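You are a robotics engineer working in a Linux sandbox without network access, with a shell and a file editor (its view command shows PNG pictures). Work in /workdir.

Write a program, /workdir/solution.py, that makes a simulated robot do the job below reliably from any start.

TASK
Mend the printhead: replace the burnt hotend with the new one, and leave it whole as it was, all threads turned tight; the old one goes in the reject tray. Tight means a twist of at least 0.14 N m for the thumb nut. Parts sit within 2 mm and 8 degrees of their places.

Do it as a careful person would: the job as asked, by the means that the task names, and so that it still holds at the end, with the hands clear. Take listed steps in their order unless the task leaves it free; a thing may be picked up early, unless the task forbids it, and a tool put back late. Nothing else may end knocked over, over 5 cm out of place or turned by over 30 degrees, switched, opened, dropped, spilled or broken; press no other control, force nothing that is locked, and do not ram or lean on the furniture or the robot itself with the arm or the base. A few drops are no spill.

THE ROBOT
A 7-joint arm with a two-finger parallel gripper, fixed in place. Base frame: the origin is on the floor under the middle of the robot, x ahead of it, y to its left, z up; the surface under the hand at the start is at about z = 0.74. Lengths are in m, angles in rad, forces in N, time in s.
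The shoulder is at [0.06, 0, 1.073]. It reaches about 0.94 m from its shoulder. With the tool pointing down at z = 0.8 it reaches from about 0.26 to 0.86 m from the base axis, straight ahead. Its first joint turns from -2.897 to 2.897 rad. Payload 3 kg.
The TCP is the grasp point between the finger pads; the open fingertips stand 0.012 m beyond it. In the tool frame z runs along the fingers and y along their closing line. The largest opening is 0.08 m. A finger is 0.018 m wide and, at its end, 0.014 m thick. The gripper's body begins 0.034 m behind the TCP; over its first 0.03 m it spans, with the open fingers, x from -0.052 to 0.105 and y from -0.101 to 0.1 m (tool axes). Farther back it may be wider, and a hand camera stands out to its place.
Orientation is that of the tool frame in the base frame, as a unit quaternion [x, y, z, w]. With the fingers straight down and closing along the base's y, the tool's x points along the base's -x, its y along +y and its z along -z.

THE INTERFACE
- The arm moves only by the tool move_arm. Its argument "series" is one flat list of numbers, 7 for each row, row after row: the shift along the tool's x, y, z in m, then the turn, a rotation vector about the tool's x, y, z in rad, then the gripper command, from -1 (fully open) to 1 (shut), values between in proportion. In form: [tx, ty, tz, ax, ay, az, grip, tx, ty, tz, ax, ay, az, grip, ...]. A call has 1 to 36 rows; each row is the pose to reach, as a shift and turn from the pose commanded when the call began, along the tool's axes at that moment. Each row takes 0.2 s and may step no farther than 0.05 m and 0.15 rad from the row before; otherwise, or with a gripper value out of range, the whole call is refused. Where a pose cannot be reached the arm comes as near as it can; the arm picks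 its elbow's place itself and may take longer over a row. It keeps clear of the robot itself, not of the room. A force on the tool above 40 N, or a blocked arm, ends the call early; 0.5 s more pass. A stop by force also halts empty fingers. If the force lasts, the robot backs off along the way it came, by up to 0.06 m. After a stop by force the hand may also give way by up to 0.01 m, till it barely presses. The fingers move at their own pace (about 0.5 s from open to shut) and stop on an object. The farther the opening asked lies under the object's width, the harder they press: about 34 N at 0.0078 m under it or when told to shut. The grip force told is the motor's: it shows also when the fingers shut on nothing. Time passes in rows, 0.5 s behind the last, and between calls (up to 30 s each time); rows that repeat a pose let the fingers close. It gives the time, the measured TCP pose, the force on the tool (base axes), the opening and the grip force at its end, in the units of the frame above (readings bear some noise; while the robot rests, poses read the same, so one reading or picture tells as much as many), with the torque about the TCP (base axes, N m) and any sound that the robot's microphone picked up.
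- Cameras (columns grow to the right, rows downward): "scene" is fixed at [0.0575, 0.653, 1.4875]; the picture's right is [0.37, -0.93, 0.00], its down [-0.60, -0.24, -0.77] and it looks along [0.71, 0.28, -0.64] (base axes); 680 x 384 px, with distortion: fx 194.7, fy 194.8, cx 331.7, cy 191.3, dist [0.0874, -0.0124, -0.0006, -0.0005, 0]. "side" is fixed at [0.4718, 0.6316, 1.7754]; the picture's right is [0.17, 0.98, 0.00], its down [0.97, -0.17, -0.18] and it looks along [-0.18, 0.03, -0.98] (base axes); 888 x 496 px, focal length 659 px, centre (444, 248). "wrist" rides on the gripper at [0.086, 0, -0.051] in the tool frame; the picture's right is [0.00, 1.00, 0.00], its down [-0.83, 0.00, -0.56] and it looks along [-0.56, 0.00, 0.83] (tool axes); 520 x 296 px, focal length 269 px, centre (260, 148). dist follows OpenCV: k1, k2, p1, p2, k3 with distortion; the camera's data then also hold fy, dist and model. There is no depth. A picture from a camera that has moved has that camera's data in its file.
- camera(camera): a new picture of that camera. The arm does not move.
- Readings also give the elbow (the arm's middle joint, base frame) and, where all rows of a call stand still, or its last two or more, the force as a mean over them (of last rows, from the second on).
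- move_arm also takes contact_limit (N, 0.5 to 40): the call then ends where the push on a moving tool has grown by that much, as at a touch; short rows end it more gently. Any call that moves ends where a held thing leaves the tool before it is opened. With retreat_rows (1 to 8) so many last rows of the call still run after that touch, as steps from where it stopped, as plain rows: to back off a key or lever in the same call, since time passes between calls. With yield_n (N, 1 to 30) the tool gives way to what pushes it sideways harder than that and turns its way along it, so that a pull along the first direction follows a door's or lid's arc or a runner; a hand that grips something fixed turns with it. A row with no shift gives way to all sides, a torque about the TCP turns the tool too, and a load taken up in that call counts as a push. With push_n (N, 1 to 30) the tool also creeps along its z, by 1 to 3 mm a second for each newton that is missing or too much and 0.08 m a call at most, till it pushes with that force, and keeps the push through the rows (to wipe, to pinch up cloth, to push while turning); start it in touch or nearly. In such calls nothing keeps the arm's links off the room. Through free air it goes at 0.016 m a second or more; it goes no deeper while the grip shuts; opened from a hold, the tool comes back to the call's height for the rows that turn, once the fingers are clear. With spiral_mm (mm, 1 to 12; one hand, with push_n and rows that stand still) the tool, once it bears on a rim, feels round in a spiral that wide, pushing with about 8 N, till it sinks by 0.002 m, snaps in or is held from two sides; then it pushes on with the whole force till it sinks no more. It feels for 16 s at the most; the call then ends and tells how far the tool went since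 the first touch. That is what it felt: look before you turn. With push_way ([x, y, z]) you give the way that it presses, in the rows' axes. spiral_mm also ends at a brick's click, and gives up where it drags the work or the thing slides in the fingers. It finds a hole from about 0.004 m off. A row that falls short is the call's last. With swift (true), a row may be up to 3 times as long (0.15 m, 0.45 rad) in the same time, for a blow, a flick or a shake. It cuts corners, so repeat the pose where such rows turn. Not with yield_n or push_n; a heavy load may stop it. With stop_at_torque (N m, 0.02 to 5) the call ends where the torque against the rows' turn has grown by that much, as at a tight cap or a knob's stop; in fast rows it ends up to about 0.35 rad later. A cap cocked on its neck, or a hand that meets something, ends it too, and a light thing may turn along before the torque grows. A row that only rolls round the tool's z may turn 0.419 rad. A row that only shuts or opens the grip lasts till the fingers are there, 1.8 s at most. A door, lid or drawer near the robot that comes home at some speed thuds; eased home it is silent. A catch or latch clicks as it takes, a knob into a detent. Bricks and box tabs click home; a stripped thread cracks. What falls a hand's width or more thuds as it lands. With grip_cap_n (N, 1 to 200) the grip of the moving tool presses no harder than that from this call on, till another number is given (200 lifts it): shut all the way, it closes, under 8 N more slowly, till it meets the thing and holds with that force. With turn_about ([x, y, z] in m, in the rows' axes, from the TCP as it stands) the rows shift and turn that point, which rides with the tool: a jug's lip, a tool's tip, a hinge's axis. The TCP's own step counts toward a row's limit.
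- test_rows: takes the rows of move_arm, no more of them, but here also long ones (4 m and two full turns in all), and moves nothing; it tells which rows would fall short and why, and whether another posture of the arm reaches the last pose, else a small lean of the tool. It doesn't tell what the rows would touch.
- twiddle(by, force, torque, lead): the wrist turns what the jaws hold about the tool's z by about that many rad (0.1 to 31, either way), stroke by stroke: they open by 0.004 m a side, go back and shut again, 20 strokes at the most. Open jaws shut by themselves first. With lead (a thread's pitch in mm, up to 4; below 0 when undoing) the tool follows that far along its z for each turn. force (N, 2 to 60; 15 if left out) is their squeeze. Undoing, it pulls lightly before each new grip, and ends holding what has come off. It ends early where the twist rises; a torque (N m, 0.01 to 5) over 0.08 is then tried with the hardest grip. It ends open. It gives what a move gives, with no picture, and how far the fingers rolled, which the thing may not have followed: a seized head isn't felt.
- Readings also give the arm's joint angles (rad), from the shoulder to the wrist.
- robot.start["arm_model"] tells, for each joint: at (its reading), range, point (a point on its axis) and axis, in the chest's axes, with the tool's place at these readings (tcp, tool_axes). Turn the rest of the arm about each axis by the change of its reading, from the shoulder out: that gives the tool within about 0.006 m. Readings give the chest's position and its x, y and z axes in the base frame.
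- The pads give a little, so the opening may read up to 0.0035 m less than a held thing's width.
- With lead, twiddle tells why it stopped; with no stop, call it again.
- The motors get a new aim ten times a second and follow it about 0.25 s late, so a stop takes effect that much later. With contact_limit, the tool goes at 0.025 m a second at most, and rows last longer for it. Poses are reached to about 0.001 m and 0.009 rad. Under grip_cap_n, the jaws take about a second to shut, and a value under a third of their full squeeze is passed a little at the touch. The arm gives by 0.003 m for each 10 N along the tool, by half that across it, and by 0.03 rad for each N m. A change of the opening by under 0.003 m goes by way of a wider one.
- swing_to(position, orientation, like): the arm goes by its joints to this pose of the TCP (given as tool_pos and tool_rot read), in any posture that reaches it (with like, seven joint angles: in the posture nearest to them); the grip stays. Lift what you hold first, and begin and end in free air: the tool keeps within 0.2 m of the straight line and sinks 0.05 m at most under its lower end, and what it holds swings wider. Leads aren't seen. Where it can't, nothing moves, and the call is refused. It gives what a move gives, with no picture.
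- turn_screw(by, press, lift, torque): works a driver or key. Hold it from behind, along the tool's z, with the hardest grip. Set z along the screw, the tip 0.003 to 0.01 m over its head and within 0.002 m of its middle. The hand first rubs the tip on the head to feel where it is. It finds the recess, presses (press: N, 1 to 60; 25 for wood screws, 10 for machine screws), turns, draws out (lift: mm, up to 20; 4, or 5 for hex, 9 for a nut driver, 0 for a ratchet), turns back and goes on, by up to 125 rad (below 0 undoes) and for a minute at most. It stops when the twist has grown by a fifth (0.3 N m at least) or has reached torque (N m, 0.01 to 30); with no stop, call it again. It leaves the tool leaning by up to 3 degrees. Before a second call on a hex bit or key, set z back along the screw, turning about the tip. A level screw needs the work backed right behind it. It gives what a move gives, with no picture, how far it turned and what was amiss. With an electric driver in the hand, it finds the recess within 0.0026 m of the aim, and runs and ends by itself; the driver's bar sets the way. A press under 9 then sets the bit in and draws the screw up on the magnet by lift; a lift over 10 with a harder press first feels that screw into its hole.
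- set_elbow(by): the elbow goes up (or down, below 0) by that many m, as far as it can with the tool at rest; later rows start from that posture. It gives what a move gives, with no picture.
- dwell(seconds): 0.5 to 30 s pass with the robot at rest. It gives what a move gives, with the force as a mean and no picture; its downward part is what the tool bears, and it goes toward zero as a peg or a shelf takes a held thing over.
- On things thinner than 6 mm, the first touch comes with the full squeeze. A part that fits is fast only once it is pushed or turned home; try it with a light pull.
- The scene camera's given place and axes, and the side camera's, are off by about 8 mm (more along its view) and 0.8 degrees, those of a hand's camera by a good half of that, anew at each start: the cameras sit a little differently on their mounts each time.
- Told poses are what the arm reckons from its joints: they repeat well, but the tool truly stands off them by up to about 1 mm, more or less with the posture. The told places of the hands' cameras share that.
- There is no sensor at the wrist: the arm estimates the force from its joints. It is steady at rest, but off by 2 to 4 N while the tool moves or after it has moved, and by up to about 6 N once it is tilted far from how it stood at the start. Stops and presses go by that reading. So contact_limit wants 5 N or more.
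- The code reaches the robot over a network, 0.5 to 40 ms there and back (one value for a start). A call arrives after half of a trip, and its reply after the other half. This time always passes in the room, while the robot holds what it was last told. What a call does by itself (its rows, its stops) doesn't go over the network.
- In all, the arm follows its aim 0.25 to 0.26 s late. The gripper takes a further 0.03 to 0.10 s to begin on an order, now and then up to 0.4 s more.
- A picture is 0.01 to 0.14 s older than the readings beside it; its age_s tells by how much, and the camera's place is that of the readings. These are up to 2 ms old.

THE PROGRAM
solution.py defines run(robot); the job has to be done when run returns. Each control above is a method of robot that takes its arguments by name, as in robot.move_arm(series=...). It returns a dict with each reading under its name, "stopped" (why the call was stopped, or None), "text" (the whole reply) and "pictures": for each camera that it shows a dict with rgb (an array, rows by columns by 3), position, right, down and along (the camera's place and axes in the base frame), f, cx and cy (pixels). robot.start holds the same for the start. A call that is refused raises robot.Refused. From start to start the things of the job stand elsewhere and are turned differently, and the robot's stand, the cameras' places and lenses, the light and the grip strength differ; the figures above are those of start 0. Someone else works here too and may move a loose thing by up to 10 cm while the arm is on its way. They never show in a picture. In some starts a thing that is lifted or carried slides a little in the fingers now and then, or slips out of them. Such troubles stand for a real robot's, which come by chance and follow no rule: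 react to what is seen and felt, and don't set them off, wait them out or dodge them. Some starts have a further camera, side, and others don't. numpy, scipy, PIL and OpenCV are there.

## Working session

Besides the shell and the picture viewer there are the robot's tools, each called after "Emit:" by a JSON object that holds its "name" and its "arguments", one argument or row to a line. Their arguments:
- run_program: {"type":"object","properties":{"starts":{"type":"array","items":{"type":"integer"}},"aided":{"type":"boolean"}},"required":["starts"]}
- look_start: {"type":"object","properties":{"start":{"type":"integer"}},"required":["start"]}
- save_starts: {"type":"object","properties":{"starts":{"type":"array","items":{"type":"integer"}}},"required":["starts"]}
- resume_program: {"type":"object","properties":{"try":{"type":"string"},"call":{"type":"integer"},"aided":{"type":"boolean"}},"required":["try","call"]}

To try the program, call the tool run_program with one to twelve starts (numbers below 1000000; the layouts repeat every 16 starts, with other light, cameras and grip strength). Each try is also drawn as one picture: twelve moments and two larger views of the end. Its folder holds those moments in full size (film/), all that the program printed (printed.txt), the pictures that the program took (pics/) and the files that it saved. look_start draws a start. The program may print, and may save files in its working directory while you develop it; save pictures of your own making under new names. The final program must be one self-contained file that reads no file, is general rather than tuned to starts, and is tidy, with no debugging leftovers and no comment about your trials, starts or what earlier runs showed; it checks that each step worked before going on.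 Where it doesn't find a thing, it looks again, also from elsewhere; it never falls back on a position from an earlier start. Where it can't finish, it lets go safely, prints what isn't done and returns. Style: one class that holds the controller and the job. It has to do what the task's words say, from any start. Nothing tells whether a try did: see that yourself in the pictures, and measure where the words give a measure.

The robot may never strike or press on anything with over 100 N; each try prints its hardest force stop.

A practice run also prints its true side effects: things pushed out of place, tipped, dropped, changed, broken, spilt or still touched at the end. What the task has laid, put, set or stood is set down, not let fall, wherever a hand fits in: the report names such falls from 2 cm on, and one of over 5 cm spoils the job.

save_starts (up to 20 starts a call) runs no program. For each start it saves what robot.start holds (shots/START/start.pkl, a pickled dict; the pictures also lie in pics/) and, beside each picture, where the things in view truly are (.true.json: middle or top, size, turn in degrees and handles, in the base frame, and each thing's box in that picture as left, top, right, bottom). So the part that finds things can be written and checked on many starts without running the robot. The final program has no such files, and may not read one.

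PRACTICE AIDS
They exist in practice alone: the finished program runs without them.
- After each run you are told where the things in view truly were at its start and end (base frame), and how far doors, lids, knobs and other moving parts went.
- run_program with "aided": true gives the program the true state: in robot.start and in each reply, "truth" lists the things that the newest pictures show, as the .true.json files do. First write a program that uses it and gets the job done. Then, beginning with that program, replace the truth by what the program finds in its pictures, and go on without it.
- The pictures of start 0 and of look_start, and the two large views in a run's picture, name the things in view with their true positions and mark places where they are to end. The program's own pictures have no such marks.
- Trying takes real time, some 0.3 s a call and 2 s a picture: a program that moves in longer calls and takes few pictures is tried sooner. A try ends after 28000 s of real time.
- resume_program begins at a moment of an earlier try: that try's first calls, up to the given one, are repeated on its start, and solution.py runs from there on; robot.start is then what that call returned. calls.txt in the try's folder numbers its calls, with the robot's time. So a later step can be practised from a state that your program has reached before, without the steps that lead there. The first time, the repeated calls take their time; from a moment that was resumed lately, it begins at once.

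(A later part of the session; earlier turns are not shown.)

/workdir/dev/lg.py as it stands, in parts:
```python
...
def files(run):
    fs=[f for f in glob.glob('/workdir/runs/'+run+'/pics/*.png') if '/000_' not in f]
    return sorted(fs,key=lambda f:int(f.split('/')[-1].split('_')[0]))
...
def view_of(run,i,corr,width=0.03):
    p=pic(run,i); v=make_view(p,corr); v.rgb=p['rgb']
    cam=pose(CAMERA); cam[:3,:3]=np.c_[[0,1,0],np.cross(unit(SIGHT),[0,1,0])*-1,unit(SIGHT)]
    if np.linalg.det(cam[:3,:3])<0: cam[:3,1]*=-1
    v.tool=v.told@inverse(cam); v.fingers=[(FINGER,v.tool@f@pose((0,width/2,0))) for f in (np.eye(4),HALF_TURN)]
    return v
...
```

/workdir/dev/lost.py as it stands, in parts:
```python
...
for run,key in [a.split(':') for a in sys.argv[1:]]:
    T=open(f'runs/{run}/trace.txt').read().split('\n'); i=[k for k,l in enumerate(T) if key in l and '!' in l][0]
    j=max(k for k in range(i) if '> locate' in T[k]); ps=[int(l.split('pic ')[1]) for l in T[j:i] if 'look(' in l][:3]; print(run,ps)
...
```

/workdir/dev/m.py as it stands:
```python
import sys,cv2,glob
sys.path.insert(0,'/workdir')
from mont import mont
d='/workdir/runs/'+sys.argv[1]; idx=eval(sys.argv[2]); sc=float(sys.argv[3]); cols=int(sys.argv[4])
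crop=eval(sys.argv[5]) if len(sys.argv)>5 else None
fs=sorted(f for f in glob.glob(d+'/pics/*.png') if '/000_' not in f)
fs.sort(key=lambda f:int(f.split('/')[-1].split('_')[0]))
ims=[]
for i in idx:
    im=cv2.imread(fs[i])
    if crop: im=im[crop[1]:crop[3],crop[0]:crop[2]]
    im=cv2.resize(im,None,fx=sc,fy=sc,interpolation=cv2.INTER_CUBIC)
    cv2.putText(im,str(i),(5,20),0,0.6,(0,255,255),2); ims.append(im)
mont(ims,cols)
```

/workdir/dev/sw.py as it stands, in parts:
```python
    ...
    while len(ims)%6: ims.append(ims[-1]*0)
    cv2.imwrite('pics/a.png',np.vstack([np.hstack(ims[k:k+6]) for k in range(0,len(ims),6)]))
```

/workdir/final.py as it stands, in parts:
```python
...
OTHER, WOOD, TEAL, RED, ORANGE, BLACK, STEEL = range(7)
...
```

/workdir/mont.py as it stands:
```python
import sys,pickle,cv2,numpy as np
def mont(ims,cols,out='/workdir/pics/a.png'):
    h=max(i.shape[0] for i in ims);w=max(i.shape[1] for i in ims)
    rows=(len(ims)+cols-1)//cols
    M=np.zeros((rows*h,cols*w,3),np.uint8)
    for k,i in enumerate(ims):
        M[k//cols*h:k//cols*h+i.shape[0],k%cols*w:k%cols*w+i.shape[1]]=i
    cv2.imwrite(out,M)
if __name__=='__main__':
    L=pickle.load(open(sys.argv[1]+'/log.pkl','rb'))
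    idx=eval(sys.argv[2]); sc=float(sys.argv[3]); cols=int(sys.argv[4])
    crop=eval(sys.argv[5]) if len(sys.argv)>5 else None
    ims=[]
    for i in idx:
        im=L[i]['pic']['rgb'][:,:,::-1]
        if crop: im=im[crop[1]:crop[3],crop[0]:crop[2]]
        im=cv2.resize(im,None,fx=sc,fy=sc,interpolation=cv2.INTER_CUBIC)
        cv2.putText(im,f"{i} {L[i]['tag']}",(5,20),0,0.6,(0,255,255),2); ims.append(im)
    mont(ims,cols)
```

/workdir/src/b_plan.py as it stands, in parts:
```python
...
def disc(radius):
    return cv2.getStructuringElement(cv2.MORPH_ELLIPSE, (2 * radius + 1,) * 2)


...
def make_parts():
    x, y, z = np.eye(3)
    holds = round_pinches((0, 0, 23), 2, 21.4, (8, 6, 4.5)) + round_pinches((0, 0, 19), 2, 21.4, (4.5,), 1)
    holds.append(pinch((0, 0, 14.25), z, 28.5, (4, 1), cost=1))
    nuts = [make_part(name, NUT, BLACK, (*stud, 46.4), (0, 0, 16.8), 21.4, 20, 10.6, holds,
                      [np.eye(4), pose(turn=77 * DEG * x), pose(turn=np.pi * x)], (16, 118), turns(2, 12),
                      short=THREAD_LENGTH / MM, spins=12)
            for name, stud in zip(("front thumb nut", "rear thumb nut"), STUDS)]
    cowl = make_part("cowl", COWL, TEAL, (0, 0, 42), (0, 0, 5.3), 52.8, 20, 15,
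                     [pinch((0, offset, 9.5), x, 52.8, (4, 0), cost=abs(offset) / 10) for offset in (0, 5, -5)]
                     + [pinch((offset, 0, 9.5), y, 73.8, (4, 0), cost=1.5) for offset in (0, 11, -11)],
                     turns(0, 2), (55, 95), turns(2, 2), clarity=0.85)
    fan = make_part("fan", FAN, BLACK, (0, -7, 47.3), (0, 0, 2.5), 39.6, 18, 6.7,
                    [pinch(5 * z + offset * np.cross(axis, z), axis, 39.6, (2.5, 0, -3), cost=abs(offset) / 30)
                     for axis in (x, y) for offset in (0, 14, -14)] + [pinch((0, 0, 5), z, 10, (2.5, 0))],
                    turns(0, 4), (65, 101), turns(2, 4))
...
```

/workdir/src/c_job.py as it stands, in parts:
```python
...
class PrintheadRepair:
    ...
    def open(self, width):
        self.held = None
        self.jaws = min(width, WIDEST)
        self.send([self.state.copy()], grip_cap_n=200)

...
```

```bash
cd /workdir && python3 - <<'EOF'
import re
from dev.lg import *
rows=[]
for s in (48,38,49,52):
    run=f'026_start{s}'; T=open(f'runs/{run}/trace.txt').read()
    a=T[T.index('==== fit the new hotend'):T.index('==== fit the clamp')]
    ins=[int(x) for x in re.findall(r'inspect\(new hotend.*pic (\d+)',a)]; c=[int(x) for x in re.findall(r'confirm\(new hotend.*pic (\d+)',a)]
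    ims=[]
    for p in (11,12,ins[-1],c[-1]):
        im=cv2.imread(files(run)[p]); v=view_of(run,p,np.eye(4)); m=cv2.morphologyEx((v.labels==RED).astype(np.uint8),cv2.MORPH_CLOSE,disc(3))
        n,l,st,ce=cv2.connectedComponentsWithStats(m); k=1+np.argmin([np.hypot(*(ce[i]-(260,170)))+1e3*(st[i,4]<300) for i in range(1,n)]); x,y=np.clip(ce[k].astype(int),(65,65),(455,231))
        im=cv2.resize(im[y-65:y+65,x-65:x+65],None,fx=2.8,fy=2.8,interpolation=cv2.INTER_CUBIC); cv2.putText(im,f'{s}:{p}',(3,18),0,.6,(0,255,255),2); ims.append(im)
    rows.append(np.hstack(ims))
cv2.imwrite('pics/a.png',np.vstack(rows))
EOF
```

```text
(no output)
```

View /workdir/pics/a.png

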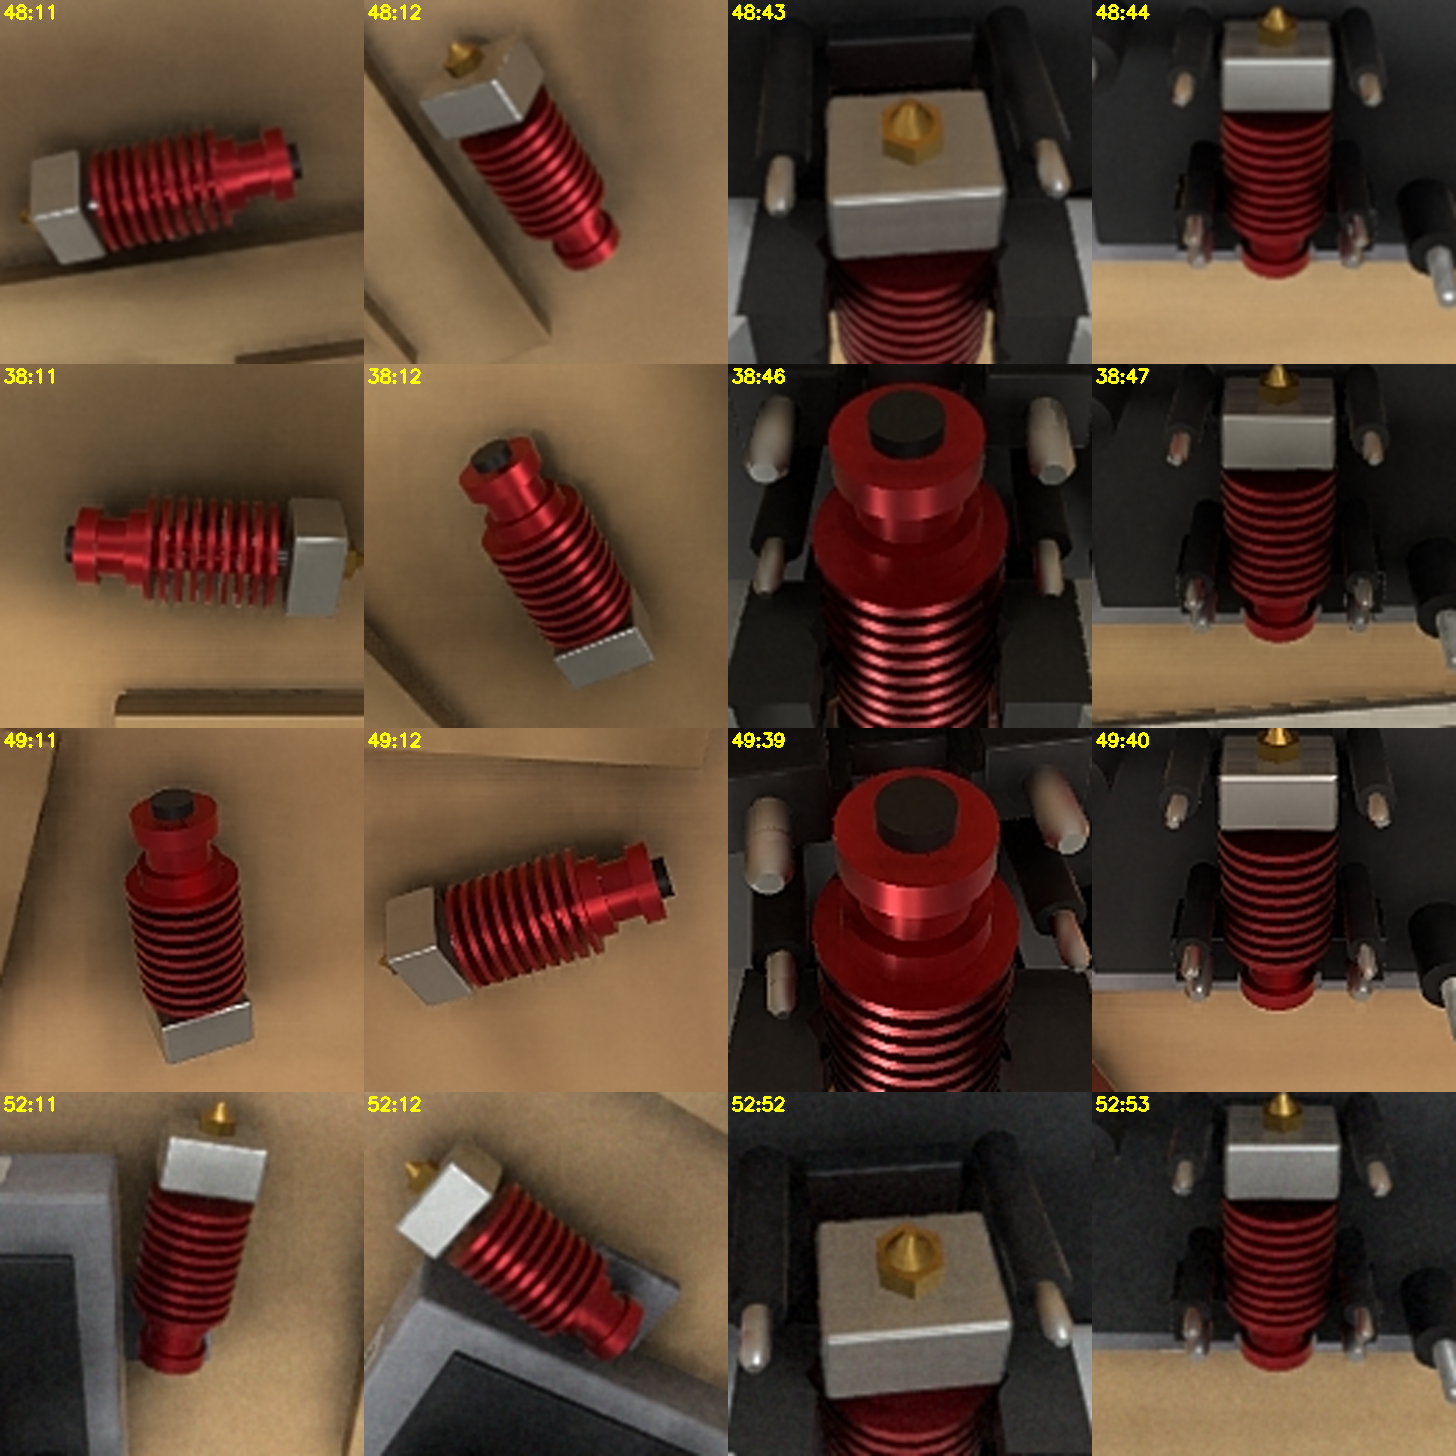

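```bash
cd /workdir && python3 dev/m.py 026_start34 "[86,87,88,89,92,93,94,95,116,117,118,119,122,123,124,125]" 0.75 4
```

```text
(no output)
```

View /workdir/pics/a.png

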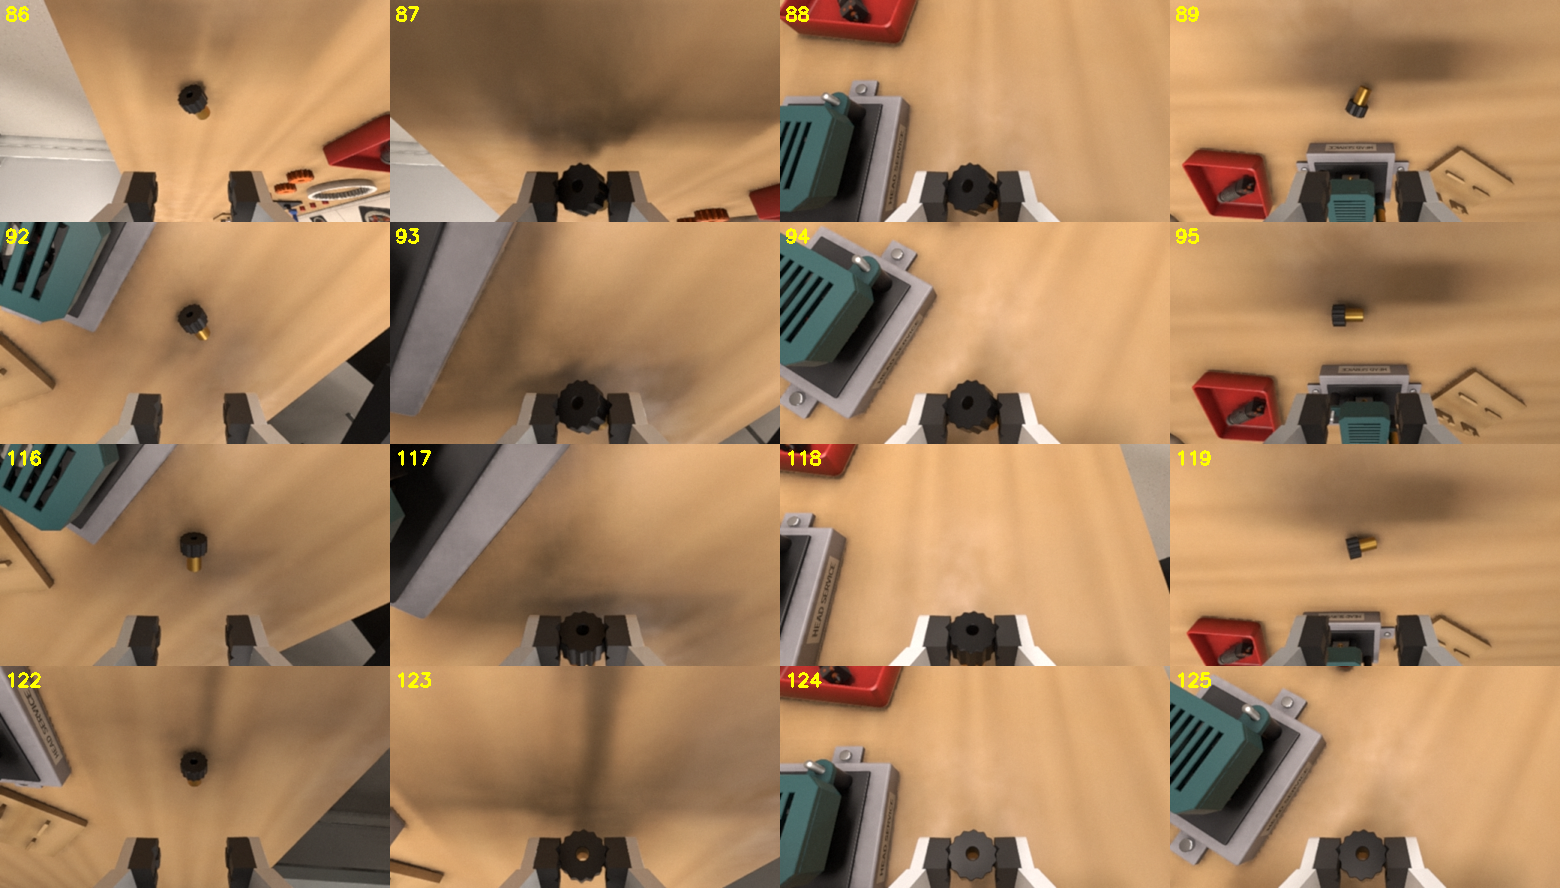

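```bash
cd /workdir && f(){ awk "/==== $2/{f=1} /==== $3/{f=0} f" runs/026_start$1/trace.txt | grep "plan_grasp\|inspect\|plan_placing\|measure() \|! \|= True err\|confirm\|$4" | cut -c1-150 | sed 's/front thumb //; s/^ *//' | head -$5; echo; }; f 41 "fit the clamp" "fit the fan" zzz 34 | grep -v confirm; f 45 "fit the new" "fit the clamp" zzz 30| grep -v confirm;  f 45 "fit the cowl" "fit the rear" zzz 16
```

```text
plan_grasp(clamp) = G(tool([137.1, -115.4, 21.0] yaw 179.7 lean 0.1) w11.8 c0.00 True)
inspect(clamp) = . in_hand [-2.14, -0.06, 19.82] [0.0, -0.2, 180.0] pic 46
! insert: the clamp slipped out of the fingers
measure() = tool([117.2, -97.4, 13.2] yaw 179.6 lean 2.5)
plan_grasp(clamp) = G(tool([117.2, -101.5, 18.7] yaw 89.6 lean 20.0) w43.8 c1.00 False)
inspect(clamp) = . in_hand [-2.27, 0.29, 6.19] [-161.1, 0.9, 89.0] pic 57
plan_placing(clamp, [120]) = tool([112.4, -134.0, 17.5] yaw -150.0 lean 45.0)
inspect(clamp) = . in_hand [-2.85, -0.1, 5.76] [-159.1, 0.4, 89.6] pic 58
feel(tool([112.4, -134.0, 11.0] yaw -150.0 lean 45.0)) = True err [0.03, -0.24, 5.9] 0.07 F [1.8, 1.9, 3.6]
measure() = pose([126.4, -126.4, 6.8] zxy [-46.3, -88.9, -165.9])
plan_grasp(clamp) = G(tool([117.0, -131.8, 18.6] yaw 29.6 lean 20.0) w43.8 c1.00 False)
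inspect(clamp) = . in_hand [-6.21, 0.13, 14.22] [71.8, -0.4, -90.6] pic 63
plan_placing(clamp, [120]) = tool([98.6, -130.1, 17.4] yaw -0.0 lean 45.0)
inspect(clamp) = . in_hand [-6.29, -0.1, 14.19] [70.4, -0.0, -89.7] pic 64
feel(tool([98.6, -130.1, 11.1] yaw -0.0 lean 45.0)) = True err [0.44, 0.12, 7.12] 0.26 F [-0.3, 2.7, 1.4]
measure() = tool([93.6, -130.0, 13.5] yaw -90.0 lean 1.6)
plan_grasp(clamp) = G(tool([98.1, -130.0, 18.9] yaw -179.9 lean 20.0) w43.8 c1.01 False)
inspect(clamp) = . in_hand [-2.19, 0.1, 5.87] [-161.4, 1.0, 89.2] pic 69
plan_placing(clamp, [120]) = tool([112.6, -134.1, 17.2] yaw -150.0 lean 45.0)
inspect(clamp) = . in_hand [-2.59, -0.09, 5.46] [-160.6, 0.5, 90.3] pic 70
feel(tool([112.6, -134.1, 10.7] yaw -150.0 lean 45.0)) = True err [-0.01, -0.53, 8.52] 0.24 F [0.0, 1.5, 3.9]
measure() = pose([127.6, -126.3, 6.6] zxy [-42.1, -88.6, -160.8])
plan_grasp(clamp) = G(tool([118.1, -131.6, 18.4] yaw 28.7 lean 20.0) w43.8 c1.01 False)
inspect(clamp) = . in_hand [-5.95, -0.05, 14.66] [70.8, -0.1, -90.8] pic 75
plan_placing(clamp, [120]) = tool([99.0, -129.9, 17.4] yaw -0.0 lean 45.0)
inspect(clamp) = . in_hand [-6.36, -0.05, 14.08] [70.5, 0.4, -90.1] pic 76
feel(tool([99.0, -129.9, 11.1] yaw -0.0 lean 45.0)) = True err [-0.02, -0.29, 7.04] 0.36 F [0.0, 1.2, 0.7]
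measure() = tool([93.4, -129.9, 13.2] yaw 90.3 lean 1.4)
plan_grasp(clamp) = G(tool([97.9, -129.9, 18.7] yaw -179.8 lean 20.0) w43.8 c0.99 False)

plan_grasp(new hotend) = G(tool([-114.7, -139.4, 31.5] yaw 93.8 lean 6.6) w22.0 c0.00 True)
inspect(new hotend) = . in_hand [5.37, -0.14, 9.2] [-0.3, -1.3, -90.0] pic 37
! insert: the new hotend slipped out of the fingers
measure() = pose([-50.8, -210.2, 11.6] zxy [83.5, 0.4, 90.3])
plan_grasp(new hotend) = G(tool([-49.2, -204.0, 17.4] yaw -96.4 lean 20.0) w62.2 c1.51 False)
inspect(new hotend) = . in_hand [-4.57, -0.93, 7.74] [178.0, -73.4, 2.2] pic 43
plan_placing(new hotend, [120]) = tool([-77.6, -116.5, 19.5] yaw -150.0 lean 50.0)
inspect(new hotend) = . in_hand [-4.38, -0.71, 8.0] [-175.1, -80.9, -4.3] pic 44
feel(tool([-77.6, -116.5, 28.7] yaw -150.0 lean 50.0), 0.0025) = True err [0.16, 0.65, 12.47] 0.37 F [-2.4, -0.3, -0.7]
! set_down: something is in the way under the new hotend
plan_placing(new hotend, [120]) = tool([-153.3, -144.8, 20.7] yaw 180.0 lean 50.0)
inspect(new hotend) = . in_hand [-4.5, -0.57, 7.82] [-177.4, -81.4, -2.1] pic 45
feel(tool([-153.3, -144.8, 28.6] yaw 180.0 lean 50.0), 0.0025) = True err [-0.39, 0.09, 2.37] 0.20 F [-2.7, -0.7, 1.5]
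! set_down: something is in the way under the new hotend
plan_placing(new hotend, [120]) = tool([146.9, -145.4, 22.5] yaw 180.0 lean 50.2)
inspect(new hotend) = . in_hand [-4.59, -0.71, 7.68] [-177.2, -81.4, -2.3] pic 46
feel(tool([146.9, -145.4, 16.5] yaw 180.0 lean 50.2)) = True err [-0.71, 0.58, 7.43] 0.32 F [-3.7, 0.6, 0.8]
measure() = tool([147.5, -144.3, 11.5] yaw 1.7 lean 5.7)
plan_grasp(new hotend) = G(tool([148.6, -149.3, 21.0] yaw 91.7 lean 5.7) w22.0 c0.00 True)
inspect(new hotend) = . in_hand [-5.73, -0.48, 8.49] [-2.0, 1.1, 90.0] pic 51
! insert: the new hotend slipped out of the fingers
measure() = pose([173.0, -158.5, 11.5] zxy [5.3, 0.4, 98.4])
plan_grasp(new hotend) = G(tool([171.7, -159.6, 19.0] yaw 5.3 lean 10.0) w62.2 c0.90 False)
inspect(new hotend) = . in_hand [0.46, 0.4, 6.96] [1.9, -75.7, -1.6] pic 56
plan_placing(new hotend, [120]) = tool([198.5, -97.4, 17.7] yaw 30.0 lean 35.0)
inspect(new hotend) = . in_hand [0.33, 0.27, 6.74] [2.0, -76.7, -2.1] pic 57

plan_grasp(cowl) = G(tool([-112.8, -6.3, 25.5] yaw 93.1 lean 0.0) w52.8 c0.58 False)
confirm(cowl, .) = True pic 73
inspect(cowl) = . in_hand [1.16, 1.09, 19.54] [6.4, 0.1, 89.3] pic 74
plan_placing(cowl, [120]) = tool([-148.9, -10.8, 20.5] yaw 90.0 lean 5.0)
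inspect(cowl) = . in_hand [1.16, 1.09, 19.54] [6.4, 0.1, 89.3] pic 75
feel(tool([-148.9, -10.8, 28.5] yaw 90.0 lean 5.0), 0.0025) = True err [0.36, 0.23, 11.73] 0.25 F [-1.0, 0.7, 0.4]
! set_down: something is in the way under the cowl
plan_placing(cowl, [120]) = tool([151.1, -55.8, 20.5] yaw 90.0 lean 5.0)
inspect(cowl) = . in_hand [1.16, 1.09, 19.54] [6.4, 0.1, 89.3] pic 76
feel(tool([151.1, -55.8, 14.5] yaw 90.0 lean 5.0)) = True err [0.39, -1.35, 10.73] 0.56 F [-0.7, 0.3, 0.4]
measure() = pose([153.0, -54.7, -0.1] zxy [-0.0, 0.1, 0.0])
plan_grasp(cowl) = G(tool([153.1, -54.7, 17.9] yaw 90.0 lean 0.1) w52.8 c0.00 True)
confirm(cowl, .) = True pic 80
inspect(cowl) = . in_hand [-0.09, -0.15, 17.69] [0.3, 0.1, 90.1] pic 81
inspect(cowl) = . in_hand [-0.01, -0.2, 17.79] [0.3, 0.1, 90.0] pic 82
plan_grasp(cowl) = G(tool([0.0, 0.0, 60.0] yaw 90.0 lean 0.0) w52.8 c0.00 True)
```

```bash
cd /workdir && f(){ awk "/==== $2/{f=1} /==== $3/{f=0} f" runs/026_start$1/trace.txt | grep "plan_grasp\|measure() \|! \|= True err\|confirm\|$4" | cut -c1-150 | sed 's/front thumb //; s/^ *//' | head -$5; echo; }; f 46 "fit the clamp" "fit the fan" best_fit 24; f 52 "fit the rear" "fit the front" "shut\|best_fit" 14;  f 38 "fit the cowl" "fit the rear" "shut\|best_fit" 12; grep -B3 "slipped" runs/026_start39/trace.txt | grep -v INJ | cut -c1-170 | sed -n 4,13p
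```

```text
plan_grasp(clamp) = G(tool([47.2, -159.7, 21.2] yaw 179.6 lean 0.1) w11.8 c0.00 True)
best_fit() = (pose([44.3, -159.8, 0.6] zxy [-0.3, -0.1, 0.2]), 0.8346)
confirm(clamp, .) = True pic 55
feel(tool([46.9, -159.8, 21.2] yaw 179.7 lean 0.2)) = True err [-0.23, -0.11, 4.39] 0.47 F [-0.1, 0.8, 1.1]
best_fit() = (pose([-11.1, -122.2, 0.6] zxy [29.9, 0.4, 0.2]), 0.03514)
confirm(nut, .) = False pic 56
measure() = tool([65.9, -139.7, 29.7] yaw -24.4 lean 1.2)
best_fit() = (pose([59.0, -100.0, 0.6] zxy [-30.7, 0.4, 0.2]), 0.9011)
confirm(rear thumb nut, .) = True pic 60
best_fit() = (pose([149.4, -25.3, 0.1] zxy [-0.4, 0.1, 0.3]), 0.9564)
confirm(cowl, .) = True pic 61
best_fit() = (pose([-45.3, -160.2, 0.4] zxy [-0.1, -0.0, 0.4]), 0.9685)
confirm(fan, .) = True pic 62
best_fit() = (pose([109.4, 97.7, 15.9] zxy [0.9, 1.6, 0.6]), 0.7503)
confirm(burnt hotend, .) = True pic 63
! take_hold: the fingers met something on the way in
measure() = pose([44.7, -159.6, 0.7] zxy [179.8, -1.7, -0.1])
plan_grasp(clamp) = G(tool([44.7, -159.8, 16.9] yaw 77.8 lean 0.1) w43.8 c0.57 False)
best_fit() = (pose([44.9, -159.6, 0.7] zxy [-0.2, 1.7, 0.1]), 0.7678)
confirm(clamp, .) = True pic 67
feel(tool([30.0, -189.8, 10.1] yaw 90.0 lean 0.0)) = True err [-0.13, 0.05, 6.48] 0.35 F [1.3, 0.4, -1.0]
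measure() = tool([29.9, -190.2, 13.7] yaw -168.4 lean 1.3)
plan_grasp(clamp) = G(tool([29.0, -185.8, 19.1] yaw -78.4 lean 20.0) w43.8 c0.99 False)
best_fit() = (tool([28.8, -190.7, 13.7] yaw -168.6 lean 1.0), 0.7724)

plan_grasp(rear thumb nut) = G(tool([-5.1, -90.8, 30.2] yaw 97.3 lean 0.9) w21.4 c0.00 True)
best_fit() = (pose([-4.9, -90.7, 0.7] zxy [6.7, 0.8, -0.2]), 0.8957)
confirm(rear thumb nut, .) = True pic 68
shut(7) = 0
shut(20) = 0
! take_hold: the fingers missed the rear thumb nut
measure() = pose([-72.9, -70.0, 0.6] zxy [-51.3, 0.5, 0.3])
plan_grasp(rear thumb nut) = G(tool([-73.0, -70.2, 30.1] yaw 68.7 lean 0.6) w21.4 c0.00 True)
best_fit() = (pose([-72.9, -69.8, 0.5] zxy [8.2, 0.5, -0.3]), 0.9173)
confirm(rear thumb nut, .) = True pic 72
shut(7) = 0.021
shut(20) = 0.0207
feel(tool([-34.4, 23.9, 78.9] yaw -90.0 lean 1.0)) = True err [-0.5, -0.91, 2.05] 0.21 F [-0.8, 1.1, 1.3]
shut(16) = 0.0206

plan_grasp(cowl) = G(tool([180.0, -10.6, 18.2] yaw 89.6 lean 0.1) w52.8 c0.00 True)
best_fit() = (pose([180.1, -10.8, 0.3] zxy [-0.5, 0.1, -0.3]), 0.9342)
confirm(cowl, .) = True pic 58
shut(7) = 0
shut(20) = 0
! take_hold: the fingers missed the cowl
measure() = pose([233.8, 39.7, -0.1] zxy [-9.3, 0.2, 0.1])
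plan_grasp(cowl) = G(tool([233.8, 39.6, 17.9] yaw 80.7 lean 0.2) w52.8 c0.00 True)
best_fit() = (pose([234.1, 39.7, 0.1] zxy [-9.4, 0.0, 0.1]), 0.9406)
confirm(cowl, .) = True pic 62
shut(7) = 0.0529
shut(20) = 0.0526

--
  > set_down(rear thumb nut, [120]) call 165
    plan_placing(rear thumb nut, [120]) = tool([30.0, -175.0, 29.3] yaw 90.0 lean 0.0)
    # move_arm call 167 t 293.0 w 0.0 ['stopped in row 7: the held thing left the tool; the commanded pose is now the measured one']
  ! set_down: the rear thumb nut slipped out of the fingers
--
  > set_down(cowl, [120]) call 185
    plan_placing(cowl, [120]) = tool([-165.3, -130.5, 18.0] yaw 90.0 lean 0.0)
    # move_arm call 186 t 325.3 w 0.0269 ['stopped in row 10: the held thing left the tool; the commanded pose is now the measured one']
  ! set_down: the cowl slipped out of the fingers
```

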